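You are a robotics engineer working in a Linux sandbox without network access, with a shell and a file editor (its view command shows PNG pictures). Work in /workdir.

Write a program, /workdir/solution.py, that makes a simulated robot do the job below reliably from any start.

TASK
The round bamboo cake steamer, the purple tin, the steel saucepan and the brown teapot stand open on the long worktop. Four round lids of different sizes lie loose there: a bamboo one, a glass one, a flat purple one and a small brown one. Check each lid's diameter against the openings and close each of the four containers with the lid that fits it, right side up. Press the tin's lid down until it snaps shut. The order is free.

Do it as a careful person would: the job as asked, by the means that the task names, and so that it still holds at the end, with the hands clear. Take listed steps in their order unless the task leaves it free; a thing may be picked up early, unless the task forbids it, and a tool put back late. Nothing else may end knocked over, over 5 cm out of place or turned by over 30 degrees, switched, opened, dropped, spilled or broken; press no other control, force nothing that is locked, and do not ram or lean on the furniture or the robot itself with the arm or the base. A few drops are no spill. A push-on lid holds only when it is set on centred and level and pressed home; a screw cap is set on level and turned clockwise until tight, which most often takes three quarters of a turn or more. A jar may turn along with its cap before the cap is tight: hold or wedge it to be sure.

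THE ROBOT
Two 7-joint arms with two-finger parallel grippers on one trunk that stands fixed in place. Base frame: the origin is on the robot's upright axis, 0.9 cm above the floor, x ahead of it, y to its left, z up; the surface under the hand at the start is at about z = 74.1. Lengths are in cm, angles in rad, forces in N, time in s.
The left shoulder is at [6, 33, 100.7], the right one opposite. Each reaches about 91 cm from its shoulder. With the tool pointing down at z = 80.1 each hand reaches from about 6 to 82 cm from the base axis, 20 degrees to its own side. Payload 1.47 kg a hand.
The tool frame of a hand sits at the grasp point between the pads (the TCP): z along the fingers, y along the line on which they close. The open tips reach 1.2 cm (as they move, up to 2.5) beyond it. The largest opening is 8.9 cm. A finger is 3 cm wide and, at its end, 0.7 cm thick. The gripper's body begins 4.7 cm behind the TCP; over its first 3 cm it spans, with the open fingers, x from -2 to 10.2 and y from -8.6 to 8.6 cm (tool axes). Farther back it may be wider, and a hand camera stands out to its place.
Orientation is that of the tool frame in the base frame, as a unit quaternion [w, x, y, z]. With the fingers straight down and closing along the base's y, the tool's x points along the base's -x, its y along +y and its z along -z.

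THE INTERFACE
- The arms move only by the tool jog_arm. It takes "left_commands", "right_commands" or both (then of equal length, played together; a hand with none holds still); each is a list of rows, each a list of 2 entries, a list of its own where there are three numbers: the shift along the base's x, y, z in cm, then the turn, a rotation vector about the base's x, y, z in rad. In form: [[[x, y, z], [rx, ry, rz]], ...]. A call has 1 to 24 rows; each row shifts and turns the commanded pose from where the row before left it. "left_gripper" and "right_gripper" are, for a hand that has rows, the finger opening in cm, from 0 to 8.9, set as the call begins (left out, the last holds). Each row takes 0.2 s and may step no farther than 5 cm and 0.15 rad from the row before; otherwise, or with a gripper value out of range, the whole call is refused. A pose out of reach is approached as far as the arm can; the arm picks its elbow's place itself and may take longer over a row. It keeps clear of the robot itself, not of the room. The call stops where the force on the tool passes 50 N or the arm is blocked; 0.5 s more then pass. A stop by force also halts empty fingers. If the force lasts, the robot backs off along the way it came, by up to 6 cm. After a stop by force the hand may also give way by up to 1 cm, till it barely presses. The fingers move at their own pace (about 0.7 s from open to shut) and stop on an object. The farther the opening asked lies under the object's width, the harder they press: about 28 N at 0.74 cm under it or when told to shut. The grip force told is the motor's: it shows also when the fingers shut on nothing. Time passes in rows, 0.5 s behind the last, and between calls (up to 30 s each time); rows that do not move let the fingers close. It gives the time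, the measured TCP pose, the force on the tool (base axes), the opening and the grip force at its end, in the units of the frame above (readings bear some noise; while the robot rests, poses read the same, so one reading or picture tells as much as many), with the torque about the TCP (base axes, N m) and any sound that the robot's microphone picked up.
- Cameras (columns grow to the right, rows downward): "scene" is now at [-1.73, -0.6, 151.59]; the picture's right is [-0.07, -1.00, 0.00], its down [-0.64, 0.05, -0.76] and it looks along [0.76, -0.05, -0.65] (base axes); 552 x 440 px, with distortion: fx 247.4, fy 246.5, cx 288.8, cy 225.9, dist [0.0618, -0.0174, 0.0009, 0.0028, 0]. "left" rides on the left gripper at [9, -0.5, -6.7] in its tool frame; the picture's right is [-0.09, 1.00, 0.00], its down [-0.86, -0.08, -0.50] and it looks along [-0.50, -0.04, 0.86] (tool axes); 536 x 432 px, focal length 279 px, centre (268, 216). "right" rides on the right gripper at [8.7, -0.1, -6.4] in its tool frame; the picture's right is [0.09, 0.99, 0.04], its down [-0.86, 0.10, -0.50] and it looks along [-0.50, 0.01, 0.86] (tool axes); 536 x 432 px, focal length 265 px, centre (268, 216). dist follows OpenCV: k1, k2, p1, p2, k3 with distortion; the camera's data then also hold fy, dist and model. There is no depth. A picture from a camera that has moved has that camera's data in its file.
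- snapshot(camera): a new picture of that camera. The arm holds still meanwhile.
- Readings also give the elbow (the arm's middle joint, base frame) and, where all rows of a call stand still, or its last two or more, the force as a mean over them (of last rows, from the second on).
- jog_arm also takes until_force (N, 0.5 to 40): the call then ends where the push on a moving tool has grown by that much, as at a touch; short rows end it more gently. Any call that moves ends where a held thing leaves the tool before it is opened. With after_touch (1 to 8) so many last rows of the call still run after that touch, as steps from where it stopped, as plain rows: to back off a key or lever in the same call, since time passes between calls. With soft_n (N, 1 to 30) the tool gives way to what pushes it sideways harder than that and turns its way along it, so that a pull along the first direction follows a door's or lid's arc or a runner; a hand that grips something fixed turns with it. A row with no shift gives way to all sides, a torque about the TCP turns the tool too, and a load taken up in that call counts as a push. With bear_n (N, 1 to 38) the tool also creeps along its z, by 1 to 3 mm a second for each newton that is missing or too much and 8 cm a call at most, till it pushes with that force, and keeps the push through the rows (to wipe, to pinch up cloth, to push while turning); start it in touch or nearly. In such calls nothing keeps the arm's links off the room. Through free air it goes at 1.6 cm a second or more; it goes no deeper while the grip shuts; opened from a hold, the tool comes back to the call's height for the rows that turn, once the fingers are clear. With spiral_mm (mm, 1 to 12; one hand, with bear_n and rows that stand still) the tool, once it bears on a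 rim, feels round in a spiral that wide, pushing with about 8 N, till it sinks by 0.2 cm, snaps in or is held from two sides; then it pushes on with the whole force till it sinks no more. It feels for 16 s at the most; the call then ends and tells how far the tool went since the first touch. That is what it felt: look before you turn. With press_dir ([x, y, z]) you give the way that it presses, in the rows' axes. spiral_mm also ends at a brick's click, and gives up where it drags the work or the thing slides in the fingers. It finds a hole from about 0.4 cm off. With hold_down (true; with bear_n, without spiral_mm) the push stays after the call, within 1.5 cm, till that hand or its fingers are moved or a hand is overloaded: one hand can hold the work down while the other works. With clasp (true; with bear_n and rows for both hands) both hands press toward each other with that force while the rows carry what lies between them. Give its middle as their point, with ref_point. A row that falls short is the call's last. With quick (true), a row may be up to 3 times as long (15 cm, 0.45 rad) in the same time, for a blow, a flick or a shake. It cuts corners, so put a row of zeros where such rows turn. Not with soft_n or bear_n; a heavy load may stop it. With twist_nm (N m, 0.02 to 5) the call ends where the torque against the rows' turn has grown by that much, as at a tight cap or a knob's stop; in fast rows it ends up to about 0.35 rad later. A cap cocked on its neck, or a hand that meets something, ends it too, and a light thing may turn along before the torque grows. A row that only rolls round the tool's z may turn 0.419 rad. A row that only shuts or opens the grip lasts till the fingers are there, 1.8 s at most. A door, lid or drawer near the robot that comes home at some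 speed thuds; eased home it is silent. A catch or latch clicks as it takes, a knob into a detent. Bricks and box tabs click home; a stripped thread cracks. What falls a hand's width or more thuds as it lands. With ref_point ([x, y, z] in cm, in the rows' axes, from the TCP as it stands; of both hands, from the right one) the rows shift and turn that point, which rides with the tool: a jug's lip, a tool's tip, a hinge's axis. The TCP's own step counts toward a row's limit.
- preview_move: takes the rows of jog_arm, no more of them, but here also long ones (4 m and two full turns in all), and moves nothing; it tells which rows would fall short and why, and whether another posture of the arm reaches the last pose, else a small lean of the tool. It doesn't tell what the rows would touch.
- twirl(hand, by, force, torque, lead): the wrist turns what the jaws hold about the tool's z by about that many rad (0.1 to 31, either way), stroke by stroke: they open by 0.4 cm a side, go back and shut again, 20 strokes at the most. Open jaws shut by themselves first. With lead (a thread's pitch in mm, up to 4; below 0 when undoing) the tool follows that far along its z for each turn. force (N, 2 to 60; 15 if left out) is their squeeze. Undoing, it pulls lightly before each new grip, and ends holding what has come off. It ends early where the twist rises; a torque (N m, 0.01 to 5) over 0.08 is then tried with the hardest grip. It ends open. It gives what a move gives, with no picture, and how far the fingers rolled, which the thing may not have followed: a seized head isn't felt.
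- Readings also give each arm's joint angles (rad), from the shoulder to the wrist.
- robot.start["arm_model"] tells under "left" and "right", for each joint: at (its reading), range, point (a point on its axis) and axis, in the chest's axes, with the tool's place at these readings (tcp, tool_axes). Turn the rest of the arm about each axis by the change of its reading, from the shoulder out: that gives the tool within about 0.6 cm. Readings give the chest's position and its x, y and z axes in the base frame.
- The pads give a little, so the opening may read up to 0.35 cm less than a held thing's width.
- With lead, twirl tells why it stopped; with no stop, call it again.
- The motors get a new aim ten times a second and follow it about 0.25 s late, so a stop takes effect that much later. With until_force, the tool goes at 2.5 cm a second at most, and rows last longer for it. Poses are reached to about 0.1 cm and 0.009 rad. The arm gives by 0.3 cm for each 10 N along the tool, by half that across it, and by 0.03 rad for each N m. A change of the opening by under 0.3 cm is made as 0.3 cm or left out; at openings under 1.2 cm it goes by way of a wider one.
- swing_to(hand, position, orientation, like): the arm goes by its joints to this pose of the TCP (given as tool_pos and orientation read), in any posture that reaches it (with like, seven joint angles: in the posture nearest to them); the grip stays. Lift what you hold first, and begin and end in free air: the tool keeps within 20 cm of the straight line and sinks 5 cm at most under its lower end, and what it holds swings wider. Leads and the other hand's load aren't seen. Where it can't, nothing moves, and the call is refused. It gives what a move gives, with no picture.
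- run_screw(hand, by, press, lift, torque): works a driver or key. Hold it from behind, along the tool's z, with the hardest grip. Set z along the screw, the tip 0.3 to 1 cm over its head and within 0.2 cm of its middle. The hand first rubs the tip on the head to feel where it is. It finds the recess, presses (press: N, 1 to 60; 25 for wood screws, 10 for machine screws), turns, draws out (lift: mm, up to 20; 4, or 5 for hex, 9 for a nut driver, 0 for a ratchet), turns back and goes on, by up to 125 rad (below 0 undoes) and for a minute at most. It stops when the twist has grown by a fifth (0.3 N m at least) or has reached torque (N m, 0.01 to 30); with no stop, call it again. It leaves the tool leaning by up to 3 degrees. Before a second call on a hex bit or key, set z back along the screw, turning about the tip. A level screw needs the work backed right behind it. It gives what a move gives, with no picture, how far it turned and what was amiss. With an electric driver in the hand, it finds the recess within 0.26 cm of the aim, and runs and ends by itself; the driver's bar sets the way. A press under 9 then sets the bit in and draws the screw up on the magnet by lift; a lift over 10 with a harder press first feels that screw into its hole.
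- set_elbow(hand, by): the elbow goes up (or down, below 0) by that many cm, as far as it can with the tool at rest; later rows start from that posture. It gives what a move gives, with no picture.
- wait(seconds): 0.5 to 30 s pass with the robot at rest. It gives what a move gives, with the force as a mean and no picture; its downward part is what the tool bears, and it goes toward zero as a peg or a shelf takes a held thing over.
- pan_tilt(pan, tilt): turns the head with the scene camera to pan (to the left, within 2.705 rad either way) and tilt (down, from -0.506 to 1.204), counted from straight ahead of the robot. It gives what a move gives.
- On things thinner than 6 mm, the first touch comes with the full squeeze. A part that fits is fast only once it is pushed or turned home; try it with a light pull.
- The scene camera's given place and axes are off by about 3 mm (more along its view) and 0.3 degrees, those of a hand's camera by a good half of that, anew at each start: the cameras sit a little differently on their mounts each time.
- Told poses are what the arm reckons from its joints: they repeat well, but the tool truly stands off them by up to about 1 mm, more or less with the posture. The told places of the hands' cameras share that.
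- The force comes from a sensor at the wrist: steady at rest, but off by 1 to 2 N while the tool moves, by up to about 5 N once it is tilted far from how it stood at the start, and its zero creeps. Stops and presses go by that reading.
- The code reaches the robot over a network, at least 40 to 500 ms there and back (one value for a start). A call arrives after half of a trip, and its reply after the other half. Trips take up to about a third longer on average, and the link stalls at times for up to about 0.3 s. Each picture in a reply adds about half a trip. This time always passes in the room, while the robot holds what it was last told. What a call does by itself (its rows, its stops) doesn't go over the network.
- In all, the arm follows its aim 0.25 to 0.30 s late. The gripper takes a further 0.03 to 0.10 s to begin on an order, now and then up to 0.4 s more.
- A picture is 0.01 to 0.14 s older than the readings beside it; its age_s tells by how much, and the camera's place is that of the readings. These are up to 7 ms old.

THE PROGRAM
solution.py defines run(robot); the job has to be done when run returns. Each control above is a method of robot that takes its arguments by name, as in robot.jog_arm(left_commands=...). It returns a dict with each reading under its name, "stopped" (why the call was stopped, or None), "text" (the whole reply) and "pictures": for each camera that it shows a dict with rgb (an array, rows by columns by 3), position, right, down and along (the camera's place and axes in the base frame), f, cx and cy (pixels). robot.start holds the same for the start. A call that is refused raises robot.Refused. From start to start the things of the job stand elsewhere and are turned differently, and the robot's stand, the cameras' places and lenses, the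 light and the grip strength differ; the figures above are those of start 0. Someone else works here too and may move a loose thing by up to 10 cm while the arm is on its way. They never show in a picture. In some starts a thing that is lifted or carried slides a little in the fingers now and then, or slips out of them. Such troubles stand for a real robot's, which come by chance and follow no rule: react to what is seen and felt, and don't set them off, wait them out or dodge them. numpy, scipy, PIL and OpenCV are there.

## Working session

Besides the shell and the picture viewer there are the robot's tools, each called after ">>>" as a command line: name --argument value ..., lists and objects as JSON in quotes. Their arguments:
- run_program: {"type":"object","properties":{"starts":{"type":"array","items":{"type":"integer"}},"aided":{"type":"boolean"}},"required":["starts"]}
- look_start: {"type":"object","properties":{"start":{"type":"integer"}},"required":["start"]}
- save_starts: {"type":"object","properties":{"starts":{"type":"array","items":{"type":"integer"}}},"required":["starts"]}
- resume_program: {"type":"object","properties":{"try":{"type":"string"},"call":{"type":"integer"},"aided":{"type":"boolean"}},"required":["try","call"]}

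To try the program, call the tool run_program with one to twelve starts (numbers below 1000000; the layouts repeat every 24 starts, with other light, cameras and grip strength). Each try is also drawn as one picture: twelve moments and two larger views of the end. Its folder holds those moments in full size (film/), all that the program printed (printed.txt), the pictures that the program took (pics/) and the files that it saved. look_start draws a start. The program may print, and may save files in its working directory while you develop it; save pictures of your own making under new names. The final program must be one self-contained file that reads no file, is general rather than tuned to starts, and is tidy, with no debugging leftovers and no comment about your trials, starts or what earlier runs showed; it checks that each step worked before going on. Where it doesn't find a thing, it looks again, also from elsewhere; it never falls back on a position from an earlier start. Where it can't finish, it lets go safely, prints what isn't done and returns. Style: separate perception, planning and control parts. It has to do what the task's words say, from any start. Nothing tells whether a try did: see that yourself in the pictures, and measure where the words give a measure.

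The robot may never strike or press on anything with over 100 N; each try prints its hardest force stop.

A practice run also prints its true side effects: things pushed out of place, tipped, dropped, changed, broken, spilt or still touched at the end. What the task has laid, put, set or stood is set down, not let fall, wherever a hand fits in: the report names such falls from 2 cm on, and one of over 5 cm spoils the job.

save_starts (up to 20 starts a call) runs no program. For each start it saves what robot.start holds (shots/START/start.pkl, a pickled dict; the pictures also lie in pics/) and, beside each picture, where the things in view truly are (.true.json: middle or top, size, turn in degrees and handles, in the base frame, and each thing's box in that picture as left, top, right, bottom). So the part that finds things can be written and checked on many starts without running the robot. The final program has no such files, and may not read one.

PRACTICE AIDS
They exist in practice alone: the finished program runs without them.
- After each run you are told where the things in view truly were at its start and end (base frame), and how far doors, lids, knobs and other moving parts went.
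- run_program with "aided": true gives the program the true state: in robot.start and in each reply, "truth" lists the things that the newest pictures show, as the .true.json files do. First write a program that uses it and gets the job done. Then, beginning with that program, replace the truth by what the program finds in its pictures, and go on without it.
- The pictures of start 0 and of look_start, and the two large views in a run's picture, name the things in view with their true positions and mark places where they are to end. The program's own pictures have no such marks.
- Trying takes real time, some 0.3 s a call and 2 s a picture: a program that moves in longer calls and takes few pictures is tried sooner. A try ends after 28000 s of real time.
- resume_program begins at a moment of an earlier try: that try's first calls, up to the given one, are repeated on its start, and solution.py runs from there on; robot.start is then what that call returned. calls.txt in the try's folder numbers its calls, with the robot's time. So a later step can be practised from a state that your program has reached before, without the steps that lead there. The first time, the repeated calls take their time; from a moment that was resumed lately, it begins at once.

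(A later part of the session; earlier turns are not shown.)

>>> run_program --starts '[120,121,122,123,124,125,126,127,128,129,130,131]'

```text
start 120: the program ran to its end; ended at 312 s after 237 calls; force stops 0; side effects: none; picture: runs/025_start120/film.png
truly, at the start (base frame, cm): steamer lid middle [55.1, 33.9, 76.7], turned -89.0 degrees; bamboo steamer middle [80.0, 25.3, 77.7], turned -103.0 degrees; purple milk powder tin middle [82.3, 6.1, 82.5], turned -175.0 degrees; teapot lid middle [69.0, 7.4, 76.1], turned 9.0 degrees; teapot middle [59.5, -26.5, 80.0], turned -81.0 degrees; saucepan lid middle [55.6, -9.1, 77.0], turned -89.0 degrees; saucepan middle [87.8, -17.9, 79.0], turned -12.0 degrees; tin lid middle [53.3, 12.9, 74.7], turned -89.0 degrees
truly, at the end (base frame, cm): steamer lid middle [80.1, 25.2, 83.0], turned -6.0 degrees; bamboo steamer middle [80.0, 25.3, 77.7], turned -103.0 degrees; purple milk powder tin middle [82.3, 6.2, 82.5], turned -175.0 degrees; teapot lid middle [59.7, -26.8, 87.0], turned -25.0 degrees; teapot middle [59.5, -26.5, 80.0], turned -81.0 degrees; saucepan lid middle [79.6, -16.2, 85.6], turned -43.0 degrees; saucepan middle [87.8, -17.9, 79.0], turned -12.0 degrees; measuring jug middle [63.3, -51.6, 81.4], turned -39.0 degrees
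truly, parts that move: dish soap pump slides from 0 (shut) to 13 (open) mm: -0 at the start, -0 to -0 on the way, -0 at the end; top drawer slides from 0 (shut) to 380 (open) mm: 0 at the start, 0 to 0 on the way, 0 at the end; middle drawer slides from 0 (shut) to 380 (open) mm: 0 at the start, 0 to 0 on the way, 0 at the end; right sink cupboard door turns from 0 (shut) to 88 (open) degrees: 0 at the start, 0 to 0 on the way, 0 at the end; spray bottle trigger turns from 0 (shut) to 20 (open) degrees: -0 at the start, -0 to -0 on the way, -0 at the end; rice cooker heat dial turns from 210 (shut) to 0 (open) degrees: 210 at the start, 210 to 210 on the way, 210 at the end; dial turns from 0 (shut) to 355 (open) degrees: 0 at the start, 0 to 0 on the way, 0 at the end; food cupboard door turns from 0 (shut) to 88 (open) degrees: 0 at the start, 0 to 0 on the way, 0 at the end
Closing the steamer.
The steamer (20.1 cm) is closed with the bamboo lid (20.1 cm).
Closing the saucepan.
The saucepan (18.0 cm) is closed with the glass lid (18.0 cm).
Closing the teapot.
The teapot (7.7 cm) is closed with the brown lid (8.6 cm).
Closing the tin.
The tin (11.6 cm) is closed with the purple lid (12.9 cm).
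All four containers are closed.

start 121: the program ran to its end; ended at 329 s after 237 calls; force stops 0; side effects: none; picture: runs/025_start121/film.png
truly, at the start (base frame, cm): steamer lid middle [51.7, 23.7, 77.0], turned -12.0 degrees; bamboo steamer middle [72.7, 14.0, 78.0], turned -76.0 degrees; purple milk powder tin middle [74.3, -9.7, 82.8], turned -75.0 degrees; teapot lid middle [58.6, -4.8, 76.4], turned -95.0 degrees; teapot middle [43.6, -37.7, 80.3], turned -27.0 degrees; saucepan lid middle [46.4, -17.8, 77.3], turned -95.0 degrees; saucepan middle [78.0, -30.9, 79.3], turned -3.0 degrees; tin lid middle [46.4, 4.3, 75.0], turned -95.0 degrees
truly, at the end (base frame, cm): steamer lid middle [72.7, 13.9, 83.3], turned -16.0 degrees; bamboo steamer middle [72.7, 14.0, 78.0], turned -76.0 degrees; purple milk powder tin middle [74.2, -9.6, 82.8], turned -75.0 degrees; teapot lid middle [44.1, -37.9, 87.3], turned -130.0 degrees; teapot middle [43.6, -37.7, 80.3], turned -27.0 degrees; saucepan lid middle [69.7, -30.5, 85.9], turned -114.0 degrees; saucepan middle [78.0, -30.9, 79.3], turned -3.0 degrees; measuring jug middle [56.8, -62.4, 81.6], turned -120.0 degrees; tin lid middle [74.2, -9.6, 90.9], turned -96.0 degrees
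truly, parts that move: spray bottle trigger turns from 0 (shut) to 20 (open) degrees: -0 at the start, -0 to -0 on the way, -0 at the end; dish soap pump slides from 0 (shut) to 13 (open) mm: -0 at the start, -0 to -0 on the way, -0 at the end; top drawer slides from 0 (shut) to 380 (open) mm: 0 at the start, 0 to 0 on the way, 0 at the end; middle drawer slides from 0 (shut) to 380 (open) mm: 0 at the start, 0 to 0 on the way, 0 at the end; right sink cupboard door turns from 0 (shut) to 88 (open) degrees: 0 at the start, 0 to 0 on the way, 0 at the end; rice cooker heat dial turns from 210 (shut) to 0 (open) degrees: 210 at the start, 210 to 210 on the way, 210 at the end; dial turns from 0 (shut) to 355 (open) degrees: 0 at the start, 0 to 0 on the way, 0 at the end; food cupboard door turns from 0 (shut) to 88 (open) degrees: 0 at the start, 0 to 0 on the way, 0 at the end
Closing the steamer.
The steamer (20.0 cm) is closed with the bamboo lid (20.0 cm).
Closing the saucepan.
The saucepan (17.9 cm) is closed with the glass lid (17.9 cm).
Closing the teapot.
The teapot (7.7 cm) is closed with the brown lid (8.6 cm).
Closing the tin.
The tin (11.6 cm) is closed with the purple lid (12.8 cm).
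All four containers are closed.

start 122: the program ran to its end; ended at 432 s after 315 calls; force stops 1, the hardest at 50 N; side effects: none; picture: runs/025_start122/film.png
truly, at the start (base frame, cm): steamer lid middle [51.5, 33.4, 78.1], turned -177.0 degrees; bamboo steamer middle [75.5, 28.2, 79.1], turned -68.0 degrees; purple milk powder tin middle [79.1, 10.3, 83.9], turned -92.0 degrees; teapot lid middle [66.0, 11.3, 77.5], turned -87.0 degrees; teapot middle [57.5, -23.0, 81.4], turned -79.0 degrees; saucepan lid middle [55.0, -6.4, 78.4], turned -86.0 degrees; saucepan middle [89.6, -14.4, 80.4], turned 5.0 degrees; tin lid middle [51.6, 15.5, 76.1], turned -86.0 degrees; measuring jug middle [68.4, -45.2, 82.8], turned -32.0 degrees
truly, at the end (base frame, cm): steamer lid middle [75.6, 28.1, 84.4], turned 176.0 degrees; bamboo steamer middle [75.5, 28.2, 79.1], turned -68.0 degrees; purple milk powder tin middle [79.1, 10.4, 83.9], turned -92.0 degrees; teapot lid middle [57.7, -23.1, 88.4], turned -150.0 degrees; teapot middle [57.7, -22.9, 81.4], turned -81.0 degrees; saucepan lid middle [81.2, -15.1, 87.0], turned -12.0 degrees; saucepan middle [89.6, -14.4, 80.4], turned 5.0 degrees; measuring jug middle [68.4, -45.2, 82.8], turned -32.0 degrees
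truly, parts that move: top drawer slides from 0 (shut) to 380 (open) mm: 0 at the start, 0 to 0 on the way, 0 at the end; middle drawer slides from 0 (shut) to 380 (open) mm: -0 at the start, -0 to -0 on the way, -0 at the end; right sink cupboard door turns from 0 (shut) to 88 (open) degrees: 0 at the start, 0 to 0 on the way, 0 at the end; dish soap pump slides from 0 (shut) to 13 (open) mm: -0 at the start, -0 to -0 on the way, -0 at the end; rice cooker heat dial turns from 210 (shut) to 0 (open) degrees: 210 at the start, 210 to 210 on the way, 210 at the end; dial turns from 0 (shut) to 355 (open) degrees: 0 at the start, 0 to 0 on the way, 0 at the end; food cupboard door turns from 0 (shut) to 88 (open) degrees: 0 at the start, 0 to 0 on the way, 0 at the end
Closing the steamer.
The steamer (20.0 cm) is closed with the bamboo lid (20.1 cm).
Closing the saucepan.
The saucepan (17.9 cm) is closed with the glass lid (17.9 cm).
Closing the teapot.
That did not work: stopped in row 16 (right hand): the force on the tool passed its limit at 50 N (the readings are from after the stop); the commanded pose is now the measured one.
Closing the teapot.
That did not work: the brown lid seems to have been moved.
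Closing the teapot.
The teapot (7.8 cm) is closed with the brown lid (8.6 cm).
Closing the tin.
The tin (11.6 cm) is closed with the purple lid (12.8 cm).
All four containers are closed.

start 123: the program ran to its end; ended at 436 s after 237 calls; force stops 0; side effects: none; picture: runs/025_start123/film.png
truly, at the start (base frame, cm): steamer lid middle [40.6, 48.4, 77.0], turned 5.0 degrees; bamboo steamer middle [67.9, 31.1, 78.0], turned -74.0 degrees; purple milk powder tin middle [75.7, 8.7, 82.9], turned 94.0 degrees; teapot lid middle [59.5, 12.8, 76.5], turned 176.0 degrees; teapot middle [51.0, -22.6, 80.4], turned -72.0 degrees; saucepan lid middle [49.0, -5.0, 77.4], turned -84.0 degrees; saucepan middle [85.0, -9.3, 79.3], turned -1.0 degrees; tin lid middle [44.6, 16.6, 75.1], turned -84.0 degrees
truly, at the end (base frame, cm): steamer lid middle [67.8, 31.2, 83.4], turned -2.0 degrees; bamboo steamer middle [67.9, 31.1, 78.0], turned -74.0 degrees; purple milk powder tin middle [75.6, 8.6, 82.9], turned 93.0 degrees; teapot lid middle [51.3, -22.9, 87.4], turned 148.0 degrees; teapot middle [51.0, -22.6, 80.4], turned -72.0 degrees; saucepan lid middle [76.6, -9.2, 86.0], turned -8.0 degrees; saucepan middle [85.0, -9.3, 79.3], turned -1.0 degrees; measuring jug middle [64.4, -39.3, 81.7], turned -92.0 degrees; blunt wok scraper middle [64.0, 49.6, 75.4], turned 21.0 degrees; spray bottle middle [59.0, 64.7, 88.0], turned -88.0 degrees
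truly, parts that move: spray bottle trigger turns from 0 (shut) to 20 (open) degrees: -0 at the start, -0 to -0 on the way, -0 at the end; top drawer slides from 0 (shut) to 380 (open) mm: 0 at the start, 0 to 0 on the way, 0 at the end; dish soap pump slides from 0 (shut) to 13 (open) mm: -0 at the start, -0 to -0 on the way, -0 at the end; right sink cupboard door turns from 0 (shut) to 88 (open) degrees: 0 at the start, 0 to 0 on the way, 0 at the end; rice cooker heat dial turns from 210 (shut) to 0 (open) degrees: 210 at the start, 210 to 210 on the way, 210 at the end; dial turns from 0 (shut) to 355 (open) degrees: 0 at the start, 0 to 0 on the way, 0 at the end; middle drawer slides from 0 (shut) to 380 (open) mm: 0 at the start, 0 to 0 on the way, 0 at the end; food cupboard door turns from 0 (shut) to 88 (open) degrees: 0 at the start, 0 to 0 on the way, 0 at the end
Closing the steamer.
The steamer (20.0 cm) is closed with the bamboo lid (19.9 cm).
Closing the saucepan.
The saucepan (17.9 cm) is closed with the glass lid (17.9 cm).
Closing the teapot.
The teapot (7.7 cm) is closed with the brown lid (8.6 cm).
Closing the tin.
The tin (11.6 cm) is closed with the purple lid (12.8 cm).
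All four containers are closed.

start 124: the program ran to its end; ended at 372 s after 240 calls; force stops 0; side effects: none; picture: runs/025_start124/film.png
truly, at the start (base frame, cm): steamer lid middle [51.4, 32.4, 78.5], turned 10.0 degrees; bamboo steamer middle [74.9, 16.3, 79.5], turned -97.0 degrees; purple milk powder tin middle [76.7, -5.1, 84.4], turned -93.0 degrees; teapot lid middle [64.6, -1.2, 78.0], turned 77.0 degrees; teapot middle [49.0, -35.9, 81.9], turned -77.0 degrees; saucepan lid middle [50.1, -15.8, 78.9], turned -93.0 degrees; saucepan middle [83.3, -24.9, 80.9], turned -16.0 degrees; tin lid middle [49.2, 6.3, 76.6], turned -93.0 degrees
truly, at the end (base frame, cm): steamer lid middle [74.8, 16.4, 84.9], turned -14.0 degrees; bamboo steamer middle [74.9, 16.3, 79.5], turned -97.0 degrees; purple milk powder tin middle [76.7, -5.1, 84.4], turned -93.0 degrees; teapot lid middle [49.2, -36.2, 88.9], turned 30.0 degrees; teapot middle [49.0, -35.9, 81.9], turned -77.0 degrees; saucepan lid middle [75.3, -22.5, 87.5], turned -106.0 degrees; saucepan middle [83.3, -24.9, 80.9], turned -16.0 degrees; measuring jug middle [59.7, -55.2, 83.2], turned -59.0 degrees
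truly, parts that move: top drawer slides from 0 (shut) to 380 (open) mm: 0 at the start, 0 to 0 on the way, 0 at the end; dish soap pump slides from 0 (shut) to 13 (open) mm: -0 at the start, -0 to -0 on the way, -0 at the end; spray bottle trigger turns from 0 (shut) to 20 (open) degrees: -0 at the start, -0 to -0 on the way, -0 at the end; right sink cupboard door turns from 0 (shut) to 88 (open) degrees: 0 at the start, 0 to 0 on the way, 0 at the end; rice cooker heat dial turns from 210 (shut) to 0 (open) degrees: 210 at the start, 210 to 210 on the way, 210 at the end; dial turns from 0 (shut) to 355 (open) degrees: 0 at the start, 0 to 0 on the way, 0 at the end; middle drawer slides from 0 (shut) to 380 (open) mm: 0 at the start, 0 to 0 on the way, 0 at the end; food cupboard door turns from 0 (shut) to 88 (open) degrees: 0 at the start, 0 to 0 on the way, 0 at the end
Closing the steamer.
The steamer (20.1 cm) is closed with the bamboo lid (20.0 cm).
Closing the saucepan.
The saucepan (18.0 cm) is closed with the glass lid (18.0 cm).
Closing the teapot.
The teapot (7.7 cm) is closed with the brown lid (8.6 cm).
Closing the tin.
The tin (11.5 cm) is closed with the purple lid (12.7 cm).
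All four containers are closed.

start 125: the program ran to its end; ended at 304 s after 241 calls; force stops 0; side effects: none; picture: runs/025_start125/film.png
truly, at the start (base frame, cm): steamer lid middle [50.4, 27.6, 77.9], turned -91.0 degrees; bamboo steamer middle [74.5, 16.3, 78.9], turned -88.0 degrees; purple milk powder tin middle [74.6, -6.6, 83.7], turned 152.0 degrees; teapot lid middle [60.7, -1.7, 77.3], turned -91.0 degrees; teapot middle [49.5, -36.0, 81.2], turned -103.0 degrees; saucepan lid middle [49.4, -15.4, 78.2], turned -91.0 degrees; saucepan middle [82.5, -25.2, 80.2], turned -2.0 degrees; tin lid middle [47.9, 6.6, 75.9], turned -91.0 degrees
truly, at the end (base frame, cm): steamer lid middle [74.5, 16.1, 84.2], turned -14.0 degrees; bamboo steamer middle [74.5, 16.3, 78.9], turned -88.0 degrees; purple milk powder tin middle [74.6, -6.6, 83.7], turned 152.0 degrees; teapot lid middle [49.2, -36.2, 88.2], turned -129.0 degrees; teapot middle [49.5, -36.0, 81.2], turned -103.0 degrees; saucepan lid middle [74.0, -25.0, 86.9], turned -92.0 degrees; saucepan middle [82.5, -25.2, 80.2], turned -2.0 degrees; measuring jug middle [58.1, -59.5, 82.6], turned -132.0 degrees
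truly, parts that move: top drawer slides from 0 (shut) to 380 (open) mm: 0 at the start, 0 to 0 on the way, 0 at the end; dish soap pump slides from 0 (shut) to 13 (open) mm: -0 at the start, -0 to -0 on the way, -0 at the end; middle drawer slides from 0 (shut) to 380 (open) mm: 0 at the start, 0 to 0 on the way, 0 at the end; right sink cupboard door turns from 0 (shut) to 88 (open) degrees: 0 at the start, 0 to 0 on the way, 0 at the end; spray bottle trigger turns from 0 (shut) to 20 (open) degrees: -0 at the start, -0 to -0 on the way, -0 at the end; rice cooker heat dial turns from 210 (shut) to 0 (open) degrees: 210 at the start, 210 to 210 on the way, 210 at the end; dial turns from 0 (shut) to 355 (open) degrees: 0 at the start, 0 to 0 on the way, 0 at the end; food cupboard door turns from 0 (shut) to 88 (open) degrees: 0 at the start, 0 to 0 on the way, 0 at the end
Closing the steamer.
The steamer (20.0 cm) is closed with the bamboo lid (20.0 cm).
Closing the saucepan.
The saucepan (17.9 cm) is closed with the glass lid (18.0 cm).
Closing the teapot.
The teapot (7.7 cm) is closed with the brown lid (8.6 cm).
Closing the tin.
The tin (11.6 cm) is closed with the purple lid (12.7 cm).
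All four containers are closed.

start 126: the program ran to its end; ended at 328 s after 243 calls; force stops 0; side effects: none; picture: runs/025_start126/film.png
truly, at the start (base frame, cm): steamer lid middle [46.3, 41.6, 78.3], turned 100.0 degrees; bamboo steamer middle [72.7, 23.0, 79.3], turned -77.0 degrees; purple milk powder tin middle [74.4, -1.2, 84.1], turned 5.0 degrees; teapot lid middle [61.1, 3.9, 77.7], turned -87.0 degrees; teapot middle [54.7, -29.8, 81.6], turned -101.0 degrees; saucepan lid middle [50.8, -10.6, 78.6], turned -87.0 degrees; saucepan middle [82.2, -18.5, 80.6], turned -5.0 degrees; tin lid middle [47.8, 11.3, 76.3], turned -87.0 degrees
truly, at the end (base frame, cm): steamer lid middle [72.7, 23.0, 84.6], turned -8.0 degrees; bamboo steamer middle [72.7, 23.0, 79.3], turned -77.0 degrees; purple milk powder tin middle [74.3, -1.2, 84.1], turned 6.0 degrees; teapot lid middle [54.8, -29.9, 88.6], turned -121.0 degrees; teapot middle [54.7, -29.8, 81.6], turned -101.0 degrees; saucepan lid middle [73.8, -17.8, 87.3], turned -103.0 degrees; saucepan middle [82.2, -18.5, 80.6], turned -5.0 degrees; measuring jug middle [62.6, -54.0, 83.0], turned -131.0 degrees; blunt wok scraper middle [71.4, 41.6, 76.7], turned -6.0 degrees
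truly, parts that move: dish soap pump slides from 0 (shut) to 13 (open) mm: -0 at the start, -0 to -0 on the way, -0 at the end; top drawer slides from 0 (shut) to 380 (open) mm: 0 at the start, 0 to 0 on the way, 0 at the end; right sink cupboard door turns from 0 (shut) to 88 (open) degrees: 0 at the start, 0 to 0 on the way, 0 at the end; rice cooker heat dial turns from 210 (shut) to 0 (open) degrees: 210 at the start, 210 to 210 on the way, 210 at the end; dial turns from 0 (shut) to 355 (open) degrees: 0 at the start, 0 to 0 on the way, 0 at the end; middle drawer slides from 0 (shut) to 380 (open) mm: 0 at the start, 0 to 0 on the way, 0 at the end; food cupboard door turns from 0 (shut) to 88 (open) degrees: 0 at the start, 0 to 0 on the way, 0 at the end
Closing the steamer.
The steamer (20.1 cm) is closed with the bamboo lid (20.0 cm).
Closing the saucepan.
The saucepan (17.9 cm) is closed with the glass lid (18.0 cm).
Closing the teapot.
The teapot (7.7 cm) is closed with the brown lid (8.6 cm).
Closing the tin.
The tin (11.7 cm) is closed with the purple lid (12.8 cm).
All four containers are closed.

start 127: the program ran to its end; ended at 409 s after 262 calls; force stops 0; side effects: none; picture: runs/025_start127/film.png
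truly, at the start (base frame, cm): steamer lid middle [43.7, 36.7, 78.0], turned 12.0 degrees; bamboo steamer middle [71.2, 19.4, 79.0], turned -102.0 degrees; purple milk powder tin middle [73.1, -1.1, 83.9], turned -89.0 degrees; teapot lid middle [58.1, 0.5, 77.5], turned -89.0 degrees; teapot middle [47.3, -34.6, 81.4], turned -76.0 degrees; saucepan lid middle [47.4, -13.7, 78.4], turned -89.0 degrees; saucepan middle [79.3, -22.3, 80.3], turned -2.0 degrees; tin lid middle [44.9, 8.2, 76.1], turned -89.0 degrees
truly, at the end (base frame, cm): steamer lid middle [71.1, 19.3, 84.4], turned -11.0 degrees; bamboo steamer middle [71.2, 19.4, 79.0], turned -102.0 degrees; purple milk powder tin middle [73.2, -1.1, 83.9], turned -89.0 degrees; teapot lid middle [47.4, -35.2, 88.4], turned -122.0 degrees; teapot middle [47.3, -34.6, 81.4], turned -76.0 degrees; saucepan lid middle [71.0, -22.0, 87.0], turned -100.0 degrees; saucepan middle [79.3, -22.3, 80.3], turned -2.0 degrees; measuring jug middle [54.6, -57.9, 82.7], turned -130.0 degrees; spray bottle middle [72.2, 51.6, 88.9], turned -142.0 degrees; blunt wok scraper middle [72.4, 35.6, 76.4], turned -8.0 degrees
truly, parts that move: dish soap pump slides from 0 (shut) to 13 (open) mm: -0 at the start, -0 to -0 on the way, -0 at the end; spray bottle trigger turns from 0 (shut) to 20 (open) degrees: -0 at the start, -0 to -0 on the way, -0 at the end; top drawer slides from 0 (shut) to 380 (open) mm: 0 at the start, 0 to 0 on the way, 0 at the end; right sink cupboard door turns from 0 (shut) to 88 (open) degrees: 0 at the start, 0 to 0 on the way, 0 at the end; rice cooker heat dial turns from 210 (shut) to 0 (open) degrees: 210 at the start, 210 to 210 on the way, 210 at the end; dial turns from 0 (shut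) to 355 (open) degrees: 0 at the start, 0 to 0 on the way, 0 at the end; middle drawer slides from 0 (shut) to 380 (open) mm: 0 at the start, 0 to 0 on the way, 0 at the end
Closing the steamer.
The steamer (20.0 cm) is closed with the bamboo lid (20.0 cm).
Closing the saucepan.
That did not work: the glass lid seems to have been moved.
Closing the saucepan.
The saucepan (17.9 cm) is closed with the glass lid (18.0 cm).
Closing the teapot.
The teapot (7.7 cm) is closed with the brown lid (8.6 cm).
Closing the tin.
The tin (11.6 cm) is closed with the purple lid (12.7 cm).
All four containers are closed.

start 128: the program ran to its end; ended at 370 s after 239 calls; force stops 0; side effects: none; picture: runs/025_start128/film.png
truly, at the start (base frame, cm): steamer lid middle [52.1, 42.9, 76.8], turned 7.0 degrees; bamboo steamer middle [76.7, 26.0, 77.8], turned 17.0 degrees; purple milk powder tin middle [80.6, 6.3, 82.6], turned -88.0 degrees; teapot lid middle [65.5, 7.7, 76.2], turned -88.0 degrees; teapot middle [55.6, -25.4, 80.2], turned -103.0 degrees; saucepan lid middle [55.1, -6.7, 77.2], turned -88.0 degrees; saucepan middle [87.6, -14.1, 79.1], turned -7.0 degrees; tin lid middle [52.2, 15.2, 74.8], turned -88.0 degrees
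truly, at the end (base frame, cm): steamer lid middle [76.8, 26.0, 83.1], turned -5.0 degrees; bamboo steamer middle [76.7, 26.0, 77.8], turned 17.0 degrees; purple milk powder tin middle [80.6, 6.3, 82.6], turned -88.0 degrees; teapot lid middle [55.7, -25.7, 87.1], turned -113.0 degrees; teapot middle [55.6, -25.4, 80.2], turned -103.0 degrees; saucepan lid middle [79.2, -13.1, 85.8], turned -71.0 degrees; saucepan middle [87.6, -14.1, 79.1], turned -7.0 degrees; measuring jug middle [57.9, -46.3, 81.5], turned -139.0 degrees
truly, parts that move: spray bottle trigger turns from 0 (shut) to 20 (open) degrees: -0 at the start, -0 to -0 on the way, -0 at the end; dish soap pump slides from 0 (shut) to 13 (open) mm: -0 at the start, -0 to -0 on the way, -0 at the end; top drawer slides from 0 (shut) to 380 (open) mm: 0 at the start, 0 to 0 on the way, 0 at the end; right sink cupboard door turns from 0 (shut) to 88 (open) degrees: 0 at the start, 0 to 0 on the way, 0 at the end; middle drawer slides from 0 (shut) to 380 (open) mm: 0 at the start, 0 to 0 on the way, 0 at the end; rice cooker heat dial turns from 210 (shut) to 0 (open) degrees: 210 at the start, 210 to 210 on the way, 210 at the end; dial turns from 0 (shut) to 355 (open) degrees: 0 at the start, 0 to 0 on the way, 0 at the end; food cupboard door turns from 0 (shut) to 88 (open) degrees: 0 at the start, 0 to 0 on the way, 0 at the end
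Closing the steamer.
The steamer (20.0 cm) is closed with the bamboo lid (19.9 cm).
Closing the saucepan.
The saucepan (17.9 cm) is closed with the glass lid (17.9 cm).
Closing the teapot.
The teapot (7.7 cm) is closed with the brown lid (8.6 cm).
Closing the tin.
The tin (11.6 cm) is closed with the purple lid (12.8 cm).
All four containers are closed.

start 129: the program ran to its end; ended at 346 s after 267 calls; force stops 0; side effects: none; picture: runs/025_start129/film.png
truly, at the start (base frame, cm): steamer lid middle [47.0, 37.8, 78.4], turned 76.0 degrees; bamboo steamer middle [74.9, 21.6, 79.4], turned -74.0 degrees; purple milk powder tin middle [78.5, 3.1, 84.2], turned -173.0 degrees; teapot lid middle [64.0, 1.5, 77.8], turned -85.0 degrees; teapot middle [56.5, -32.9, 81.8], turned -66.0 degrees; saucepan lid middle [54.3, -13.4, 78.7], turned -85.0 degrees; saucepan middle [87.2, -20.9, 80.7], turned -3.0 degrees; tin lid middle [50.4, 8.4, 76.4], turned -85.0 degrees
truly, at the end (base frame, cm): steamer lid middle [74.8, 21.5, 84.7], turned -9.0 degrees; bamboo steamer middle [74.9, 21.6, 79.4], turned -74.0 degrees; purple milk powder tin middle [78.5, 3.1, 84.2], turned -173.0 degrees; teapot lid middle [56.6, -33.2, 88.7], turned -149.0 degrees; teapot middle [56.5, -32.9, 81.8], turned -66.0 degrees; saucepan lid middle [78.9, -20.5, 87.3], turned -112.0 degrees; saucepan middle [87.2, -20.9, 80.7], turned -3.0 degrees; measuring jug middle [64.2, -55.4, 83.1], turned -93.0 degrees
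truly, parts that move: spray bottle trigger turns from 0 (shut) to 20 (open) degrees: -0 at the start, -0 to -0 on the way, -0 at the end; dish soap pump slides from 0 (shut) to 13 (open) mm: -0 at the start, -0 to -0 on the way, -0 at the end; top drawer slides from 0 (shut) to 380 (open) mm: 0 at the start, 0 to 0 on the way, 0 at the end; right sink cupboard door turns from 0 (shut) to 88 (open) degrees: 0 at the start, 0 to 0 on the way, 0 at the end; rice cooker heat dial turns from 210 (shut) to 0 (open) degrees: 210 at the start, 210 to 210 on the way, 210 at the end; dial turns from 0 (shut) to 355 (open) degrees: 0 at the start, 0 to 0 on the way, 0 at the end; middle drawer slides from 0 (shut) to 380 (open) mm: 0 at the start, 0 to 0 on the way, 0 at the end; food cupboard door turns from 0 (shut) to 88 (open) degrees: 0 at the start, 0 to 0 on the way, 0 at the end
Closing the steamer.
The steamer (20.0 cm) is closed with the bamboo lid (20.0 cm).
Closing the saucepan.
The saucepan (17.9 cm) is closed with the glass lid (17.9 cm).
Closing the teapot.
That did not work: stopped in row 7 (right hand): the held thing left the tool; the commanded pose is now the measured one.
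Closing the teapot.
The teapot (7.8 cm) is closed with the brown lid (8.6 cm).
Closing the tin.
The tin (11.6 cm) is closed with the purple lid (12.8 cm).
All four containers are closed.

start 130: the program ran to its end; ended at 312 s after 241 calls; force stops 0; side effects: none; picture: runs/025_start130/film.png
truly, at the start (base frame, cm): steamer lid middle [54.2, 35.5, 76.6], turned 123.0 degrees; bamboo steamer middle [79.5, 14.1, 77.6], turned -83.0 degrees; purple milk powder tin middle [78.2, -4.2, 82.5], turned -17.0 degrees; teapot lid middle [64.7, -3.8, 76.1], turned -94.0 degrees; teapot middle [46.2, -44.3, 80.0], turned -95.0 degrees; saucepan lid middle [52.8, -17.0, 77.0], turned -94.0 degrees; saucepan middle [85.4, -27.2, 78.9], turned -13.0 degrees; tin lid middle [52.2, 5.0, 74.7], turned -94.0 degrees
truly, at the end (base frame, cm): steamer lid middle [79.4, 14.2, 83.0], turned 166.0 degrees; bamboo steamer middle [79.5, 14.1, 77.6], turned -83.0 degrees; purple milk powder tin middle [78.2, -4.1, 82.5], turned -18.0 degrees; teapot lid middle [46.2, -44.6, 87.0], turned -165.0 degrees; teapot middle [46.2, -44.3, 80.0], turned -96.0 degrees; saucepan lid middle [77.1, -25.2, 85.7], turned -106.0 degrees; saucepan middle [85.4, -27.2, 78.9], turned -13.0 degrees; spray bottle trigger middle [82.1, 46.7, 96.6], turned to -0.0 degrees (shut 0.0, open 20.0); measuring jug middle [63.3, -58.9, 81.3], turned -82.0 degrees
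truly, parts that move: spray bottle trigger turns from 0 (shut) to 20 (open) degrees: -0 at the start, -0 to -0 on the way, -0 at the end; top drawer slides from 0 (shut) to 380 (open) mm: 0 at the start, 0 to 0 on the way, 0 at the end; right sink cupboard door turns from 0 (shut) to 88 (open) degrees: 0 at the start, 0 to 0 on the way, 0 at the end; rice cooker heat dial turns from 210 (shut) to 0 (open) degrees: 210 at the start, 210 to 210 on the way, 210 at the end; dial turns from 0 (shut) to 355 (open) degrees: 0 at the start, 0 to 0 on the way, 0 at the end; middle drawer slides from 0 (shut) to 380 (open) mm: 0 at the start, 0 to 0 on the way, 0 at the end; food cupboard door turns from 0 (shut) to 88 (open) degrees: 0 at the start, 0 to 0 on the way, 0 at the end
Closing the steamer.
The steamer (20.0 cm) is closed with the bamboo lid (20.0 cm).
Closing the saucepan.
The saucepan (18.0 cm) is closed with the glass lid (18.0 cm).
Closing the teapot.
The teapot (7.7 cm) is closed with the brown lid (8.6 cm).
Closing the tin.
The tin (11.6 cm) is closed with the purple lid (12.8 cm).
All four containers are closed.

start 131: the program ran to its end; ended at 403 s after 249 calls; force stops 0; side effects: none; picture: runs/025_start131/film.png
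truly, at the start (base frame, cm): steamer lid middle [53.7, 34.4, 77.9], turned 130.0 degrees; bamboo steamer middle [78.0, 15.2, 78.9], turned -104.0 degrees; purple milk powder tin middle [81.2, -2.2, 83.7], turned 174.0 degrees; teapot lid middle [66.7, -0.7, 77.3], turned -179.0 degrees; teapot middle [53.3, -36.8, 81.3], turned -111.0 degrees; saucepan lid middle [52.3, -15.9, 78.2], turned -94.0 degrees; saucepan middle [85.7, -25.9, 80.2], turned -7.0 degrees; tin lid middle [51.8, 6.2, 75.9], turned -94.0 degrees
truly, at the end (base frame, cm): steamer lid middle [78.0, 15.2, 84.2], turned 166.0 degrees; bamboo steamer middle [78.0, 15.2, 78.9], turned -104.0 degrees; purple milk powder tin middle [81.2, -2.2, 83.7], turned 174.0 degrees; teapot lid middle [53.4, -37.2, 88.2], turned 134.0 degrees; teapot middle [53.3, -36.8, 81.3], turned -111.0 degrees; saucepan lid middle [77.4, -24.9, 86.9], turned -108.0 degrees; saucepan middle [85.7, -25.9, 80.2], turned -7.0 degrees; spray bottle trigger middle [74.6, 49.9, 97.8], turned to -0.0 degrees (shut 0.0, open 20.0); measuring jug middle [55.7, -60.0, 82.6], turned -123.0 degrees
truly, parts that move: spray bottle trigger turns from 0 (shut) to 20 (open) degrees: -0 at the start, -0 to -0 on the way, -0 at the end; dish soap pump slides from 0 (shut) to 13 (open) mm: -0 at the start, -0 to -0 on the way, -0 at the end; top drawer slides from 0 (shut) to 380 (open) mm: 0 at the start, 0 to 0 on the way, 0 at the end; right sink cupboard door turns from 0 (shut) to 88 (open) degrees: 0 at the start, 0 to 0 on the way, 0 at the end; rice cooker heat dial turns from 210 (shut) to 0 (open) degrees: 210 at the start, 210 to 210 on the way, 210 at the end; dial turns from 0 (shut) to 355 (open) degrees: 0 at the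 start, 0 to 0 on the way, 0 at the end; middle drawer slides from 0 (shut) to 380 (open) mm: 0 at the start, 0 to 0 on the way, 0 at the end; food cupboard door turns from 0 (shut) to 88 (open) degrees: 0 at the start, 0 to 0 on the way, 0 at the end
Closing the steamer.
The steamer (20.0 cm) is closed with the bamboo lid (20.0 cm).
Closing the saucepan.
The saucepan (17.9 cm) is closed with the glass lid (18.0 cm).
Closing the teapot.
The teapot (7.7 cm) is closed with the brown lid (8.6 cm).
Closing the tin.
That did not work: stopped in row 3 (right hand): the arm was blocked; the commanded pose is now the measured one.
Closing the tin.
The tin (11.6 cm) is closed with the purple lid (12.7 cm).
All four containers are closed.
```

```bash
cd /workdir && ls runs/025_start122 && ls runs/025_start122/pics | wc -l && grep -n -i -E "stopp|limit|block" runs/025_start122/calls.txt | head -20; sed -n 1,3p runs/025_start122/calls.txt | cut -c1-300; sed -n 105,165p runs/025_start122/calls.txt | cut -c1-220
```

```text
calls.txt
film
film.png
pics
printed.txt
solution.py
276
1 1.1 s pan_tilt
2 6.1 s jog_arm
3 8.0 s jog_arm
105 144.6 s jog_arm
106 145.7 s jog_arm
107 145.8 s snapshot
108 148.1 s jog_arm
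109 148.2 s snapshot
110 150.7 s jog_arm
111 150.8 s snapshot
112 151.0 s snapshot
113 151.2 s snapshot
114 154.2 s jog_arm
115 154.3 s snapshot
116 154.5 s snapshot
117 158.7 s jog_arm
118 158.8 s snapshot
119 159.0 s snapshot
120 160.5 s jog_arm
121 163.8 s jog_arm
122 163.9 s snapshot
123 164.1 s snapshot
124 171.3 s jog_arm
125 171.4 s snapshot
126 171.6 s snapshot
127 173.9 s jog_arm
128 174.0 s snapshot
129 174.2 s snapshot
130 178.2 s jog_arm
131 181.0 s jog_arm
132 181.9 s jog_arm
133 183.7 s jog_arm
134 183.8 s snapshot
135 185.2 s jog_arm
136 187.3 s jog_arm
137 188.3 s wait
138 188.4 s snapshot
139 189.6 s jog_arm
140 191.6 s jog_arm
141 193.3 s jog_arm
142 194.4 s wait
143 194.5 s snapshot
144 194.7 s snapshot
145 196.8 s jog_arm
146 197.8 s jog_arm
147 197.9 s snapshot
148 199.1 s wait
149 199.2 s snapshot
150 201.0 s jog_arm
151 202.0 s jog_arm
152 205.8 s jog_arm
153 205.8 s snapshot
154 206.0 s snapshot
155 206.2 s snapshot
156 207.5 s jog_arm
157 209.6 s jog_arm
158 211.2 s jog_arm
159 213.3 s jog_arm
160 218.5 s jog_arm
161 223.0 s jog_arm
162 224.6 s jog_arm
163 227.0 s jog_arm
164 230.3 s jog_arm
165 230.4 s snapshot
```

View /workdir/runs/025_start122/film.png

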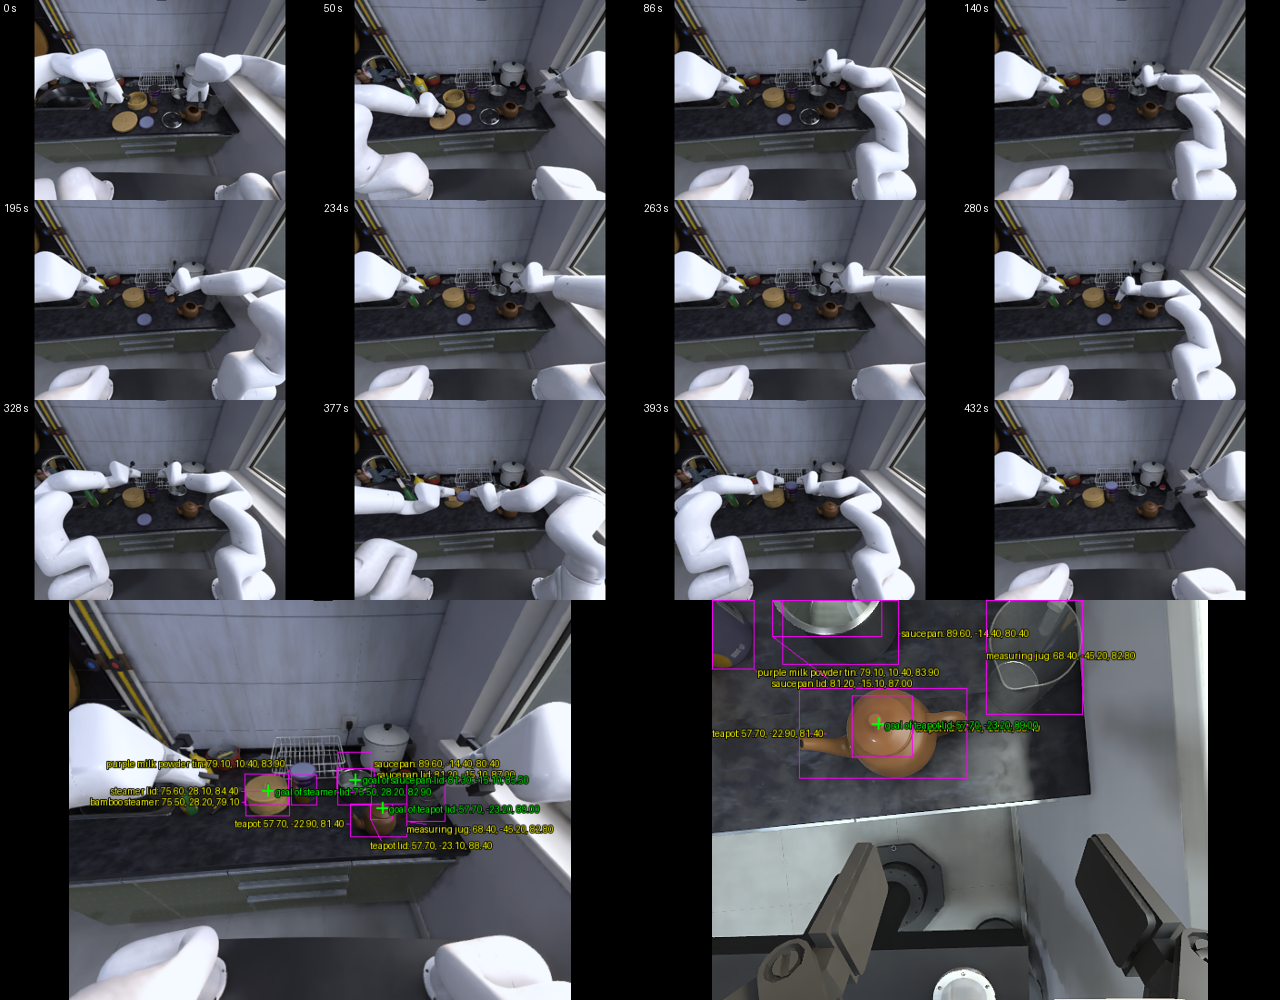

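```bash
cd /workdir && cp solution.py final_v1.py && ls runs/025_start122/pics | grep png | tr '\n' ' '; echo; cat src/debug.py | head -120; cat lg.sh
```

```text
000_left.png 000_right.png 000_scene.png 006_left.png 007_right.png 008_scene.png 011_left.png 012_right.png 013_scene.png 017_scene.png 018_left.png 020_scene.png 021_left.png 024_scene.png 025_left.png 028_scene.png 029_left.png 031_scene.png 032_left.png 038_scene.png 042_left.png 048_left.png 049_scene.png 052_scene.png 054_left.png 059_scene.png 063_left.png 066_left.png 068_left.png 069_right.png 070_scene.png 072_scene.png 073_right.png 075_scene.png 076_right.png 080_scene.png 081_right.png 084_scene.png 085_right.png 087_scene.png 088_right.png 093_scene.png 099_right.png 104_right.png 105_scene.png 108_scene.png 110_right.png 115_scene.png 119_right.png 122_right.png 124_left.png 125_right.png 126_scene.png 128_scene.png 129_right.png 131_scene.png 132_right.png 135_scene.png 136_right.png 138_scene.png 139_right.png 141_scene.png 142_right.png 148_scene.png 152_right.png 158_right.png 159_scene.png 162_scene.png 164_right.png 168_left.png 169_right.png 170_scene.png 182_left.png 183_right.png 184_scene.png 186_scene.png 187_right.png 189_scene.png 190_right.png 193_scene.png 194_right.png 196_scene.png 197_right.png 199_scene.png 202_left.png 203_right.png 204_scene.png 206_scene.png 207_right.png 209_scene.png 210_right.png 213_scene.png 214_right.png 216_scene.png 217_right.png 219_scene.png 220_right.png 225_scene.png 229_right.png 234_right.png 235_scene.png 238_scene.png 240_right.png 244_scene.png 248_right.png 250_right.png 252_left.png 253_right.png 254_scene.png 258_scene.png 259_left.png 260_right.png 262_scene.png 263_left.png 264_right.png 266_scene.png 268_scene.png 269_left.png 270_right.png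 272_scene.png 273_left.png 274_right.png 282_scene.png 286_left.png 287_right.png 291_left.png 292_right.png 293_scene.png 297_scene.png 299_left.png 300_right.png 304_scene.png 310_left.png 312_left.png 314_left.png 331_left.png 332_right.png 333_scene.png 


# ---- development wrapper (not part of the final program)
import pickle, traceback, inspect, time, builtins
np.set_printoptions(precision=2,suppress=True,linewidth=200)
_LOG=open('log.txt','w'); _T={}; _META=[]; _S={'t':0,'arms':None}
def log(*a): builtins.print('%6.1f'%_S['t'],*a,file=_LOG,flush=True)
def print(*a):
    log('PRINT',*a)
    if not a[0].startswith(('The ','Closing')): builtins.print(*a)
_NAME={BAMBOO_LID:'steamer lid',STEAMER:'bamboo steamer',GLASS_LID:'saucepan lid',SAUCEPAN:'saucepan',BROWN_LID:'teapot lid',TEAPOT:'teapot',PURPLE_LID:'tin lid',TIN:'purple milk powder tin'}
class _N(dict):
    def __missing__(s,k): return next(v for a,v in s.items() if a.name==k.name)
_NAME=_N(_NAME)
def _C(k):
    n=_NAME[k]
    if n not in _T: return np.zeros(3)
    t=_T[n]; c=np.array(t['centre'],float); c[2]=(t['foot_top_z'][0]+t['foot_top_z'][1]+t['centre'][2])/3-t['size'][2]/2 if t['tilt']==0 else t['centre'][2]-t['size'][2]/2
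    if n=='saucepan':
        d=level(np.array(t['handles'][0])-c); c=c-8.38*d/np.linalg.norm(d)
    if n=='teapot': c=c+0.4*heading(t['yaw']*DEG)
    return c
def _who(d=2):
    return '<'.join([f.function for f in inspect.stack(0)[d:d+7] if f.function in Job.__dict__ or f.function in('take',)][:2])
class _R:
    def __init__(s,r): s.r=r; s.start=r.start; s.Refused=r.Refused
    def __getattr__(s,n):
        def f(**k):
            try: r=getattr(s.r,n)(**k)
            except s.Refused as e: log('!! REFUSED',n,e); raise
            if n=='snapshot':
                held=_S['job'].hold and _NAME[_S['job'].hold.lid.kind]
                for t in r.get('truth',[]):
                    o=_T.get(t['name'])
                    if o and t['name']!=held and np.linalg.norm(np.array(o['centre'])-t['centre'])>0.25: log('MOVED',t['name'],o['centre'],t['centre'],'tilt',t['tilt'],'yaw',o['yaw'],t['yaw'],_who())
                    _T[t['name']]=t
                _META.append(dict(cam=k['camera'],tag=_who(),truth=dict(_T),held=held and (held,_S['job'].hold.lid.centre.tolist()),state={a:v for a,v in _S['job'].arms.state.items() if a not in('pictures','truth')}))
                return {a:v for a,v in r.items() if a!='truth'}
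            _S['t']=r['time_s']
            if r.get('heard') or (r['stopped'] and 'as was asked' not in r['stopped']) or 'leant' in r['text'] or 'out of reach' in r['text']: log('!!',n,r.get('heard'),r['stopped'],[l for l in r['text'].split('\n') if 'leant' in l or 'reach' in l],_who())
            for h in HANDS:
                if h+'_commands' in k or k.get('hand')==h:
                    p=Pose.from_reading(r[h+'_tool_pos'],r[h+'_orientation'])
                    log('    .',n[:5],h[0],p.position,'ytr',np.round(np.array([p.yaw,p.tilt,p.roll])/DEG,1),'F',np.array(r[h+'_force']),'w',r[h+'_grip_width'],'q',np.array(r[h+'_joint angles']).round(1),'e',np.array(r[h+'_elbow']).round(),'TOUCH' if r['stopped'] else '',_who())
            return r
        return f
_find=find
def find(guess,views,*a,**k):
    t0=time.process_time(); f=_find(guess,views,*a,**k); w=_who()
    log('  find',guess.kind.name,''.join(v.camera[0] for v in views),'#%d'%(len(_META)-1),w,*(['NONE',guess.foot,_C(guess.kind)] if not f else ['d',f.centre-guess.centre,'err',f.foot-_C(f.kind),'s %.3f sup %.2f cov %.2f lean %.1f'%(f.scale,f.support,f.cover,np.hypot(*f.lean)/DEG),'tt',_T.get(_NAME[f.kind],{}).get('tilt')]),'%.1fs'%(time.process_time()-t0))
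    return f
_change=change_at
def change_at(t,a,b):
    c=_change(t,a,b)
    if c>0.25: log('  CHANGE',t.kind.name,'#%d'%(len(_META)-1),'%.2f'%c,'off %.1f'%level_distance(t.centre,_C(t.kind)))
    return c
_choose=choose_grasp
def choose_grasp(l,c,o):
    g=_choose(l,c,o); log('GRASP',l.kind.name,l.foot,g.hands,round(g.yaw/DEG),round(g.tilt/DEG),'room %.1f'%g.room(l,o),'out',way_out(l,o)); return g
_carry=Hold.carry_to
def carry_to(s,foot,*a,**k):
    r=_carry(s,foot,*a,**k)
    if k.get('until_force')==SET_DOWN: log('SEAT',s.lid.kind.name,r,'believed',s.lid.foot-foot-0.9*UP,'true',_C(s.lid.kind)-_C(CONTAINERS[(BAMBOO_LID,GLASS_LID,BROWN_LID,PURPLE_LID).index(s.lid.kind)]))
    return r
Hold.carry_to=carry_to
_seated=Job.is_seated
def is_seated(s,l,c):
    r=_seated(s,l,c); l=s.worktop[l.kind]
    log('CHECK',l.kind.name,r,'lean %.1f'%(np.hypot(*l.lean)/DEG),'dz %.2f'%(l.foot[2]-l.seated_on(c).foot[2]),'true',_C(l.kind)-_C(c.kind),_T.get(_NAME[l.kind],{}).get('tilt'))
    return r
Job.is_seated=is_seated
_init=Job.__init__
def __init__(s,r): _init(s,r); _S['job']=s
Job.__init__=__init__
_run=run
def run(robot):
    _S['rng']=np.random.default_rng(int(robot.start['pictures']['left']['f']*10))
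    try: _run(_R(robot))
    except Exception: log(traceback.format_exc()); builtins.print('CRASH',traceback.format_exc()[-300:])
    finally: pickle.dump(_META,open('meta.pkl','wb')); _LOG.close()
#!/bin/sh
for r in "$@"; do echo "=== $r"; grep -E 'MOVED|!!|SEAT|CHANGE|CHECK|PRINT (That|Not)|Trace|Error' runs/$r/log.txt | grep -v 'snap None' | cut -c1-${W:-170}; done
```

```bash
cd /workdir && awk '{printf "%s:%s:%s  ", $1,$2,$4}' runs/025_start131/calls.txt | cut -c2600-; echo; ls runs/025_start131/film
```

```text
pshot  145:231.0:snapshot  146:234.1:jog_arm  147:235.4:jog_arm  148:235.8:snapshot  149:237.4:wait  150:237.7:snapshot  151:239.8:jog_arm  152:241.4:jog_arm  153:245.2:jog_arm  154:245.6:snapshot  155:247.7:jog_arm  156:249.4:jog_arm  157:250.9:jog_arm  158:251.3:snapshot  159:253.4:jog_arm  160:253.7:snapshot  161:255.6:jog_arm  162:256.0:snapshot  163:256.5:snapshot  164:257.1:snapshot  165:260.8:jog_arm  166:262.1:swing_to  167:263.8:swing_to  168:264.2:snapshot  169:264.8:snapshot  170:265.3:snapshot  171:267.7:jog_arm  172:268.0:snapshot  173:268.6:snapshot  174:269.2:snapshot  175:278.5:jog_arm  176:278.9:snapshot  177:286.5:jog_arm  178:286.8:snapshot  179:287.4:snapshot  180:288.0:snapshot  181:290.8:jog_arm  182:291.2:snapshot  183:291.8:snapshot  184:292.3:snapshot  185:294.3:jog_arm  186:297.9:jog_arm  187:299.0:jog_arm  188:302.3:jog_arm  189:303.4:jog_arm  190:305.0:jog_arm  191:307.1:jog_arm  192:307.5:snapshot  193:309.0:jog_arm  194:311.1:jog_arm  195:312.5:wait  196:312.9:snapshot  197:313.4:snapshot  198:314.8:jog_arm  199:320.5:jog_arm  200:321.9:wait  201:322.3:snapshot  202:322.8:snapshot  203:323.4:snapshot  204:327.2:jog_arm  205:330.7:jog_arm  206:331.8:jog_arm  207:332.2:snapshot  208:333.8:wait  209:334.1:snapshot  210:334.7:snapshot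  211:336.7:jog_arm  212:338.0:jog_arm  213:342.5:jog_arm  214:342.9:snapshot  215:345.0:jog_arm  216:346.7:jog_arm  217:350.2:jog_arm  218:351.7:jog_arm  219:354.4:jog_arm  220:354.8:snapshot  221:356.8:jog_arm  222:357.1:snapshot  223:360.1:jog_arm  224:360.4:snapshot  225:363.0:jog_arm  226:367.0:jog_arm  227:368.7:jog_arm  228:370.2:jog_arm  229:371.7:jog_arm  230:373.2:jog_arm  231:374.8:jog_arm  232:376.2:jog_arm  233:377.8:jog_arm  234:379.3:jog_arm  235:380.8:jog_arm  236:382.8:jog_arm  237:385.1:jog_arm  238:388.7:jog_arm  239:389.1:snapshot  240:389.7:snapshot  241:390.3:snapshot  242:394.8:jog_arm  243:395.1:snapshot  244:397.8:jog_arm  245:398.2:snapshot  246:401.4:jog_arm  247:401.7:snapshot  248:402.3:snapshot  249:402.8:snapshot  

00_0s.png
01_37s.png
02_59s.png
03_99s.png
04_134s.png
05_180s.png
06_217s.png
07_257s.png
08_287s.png
09_323s.png
10_363s.png
11_403s.png
```

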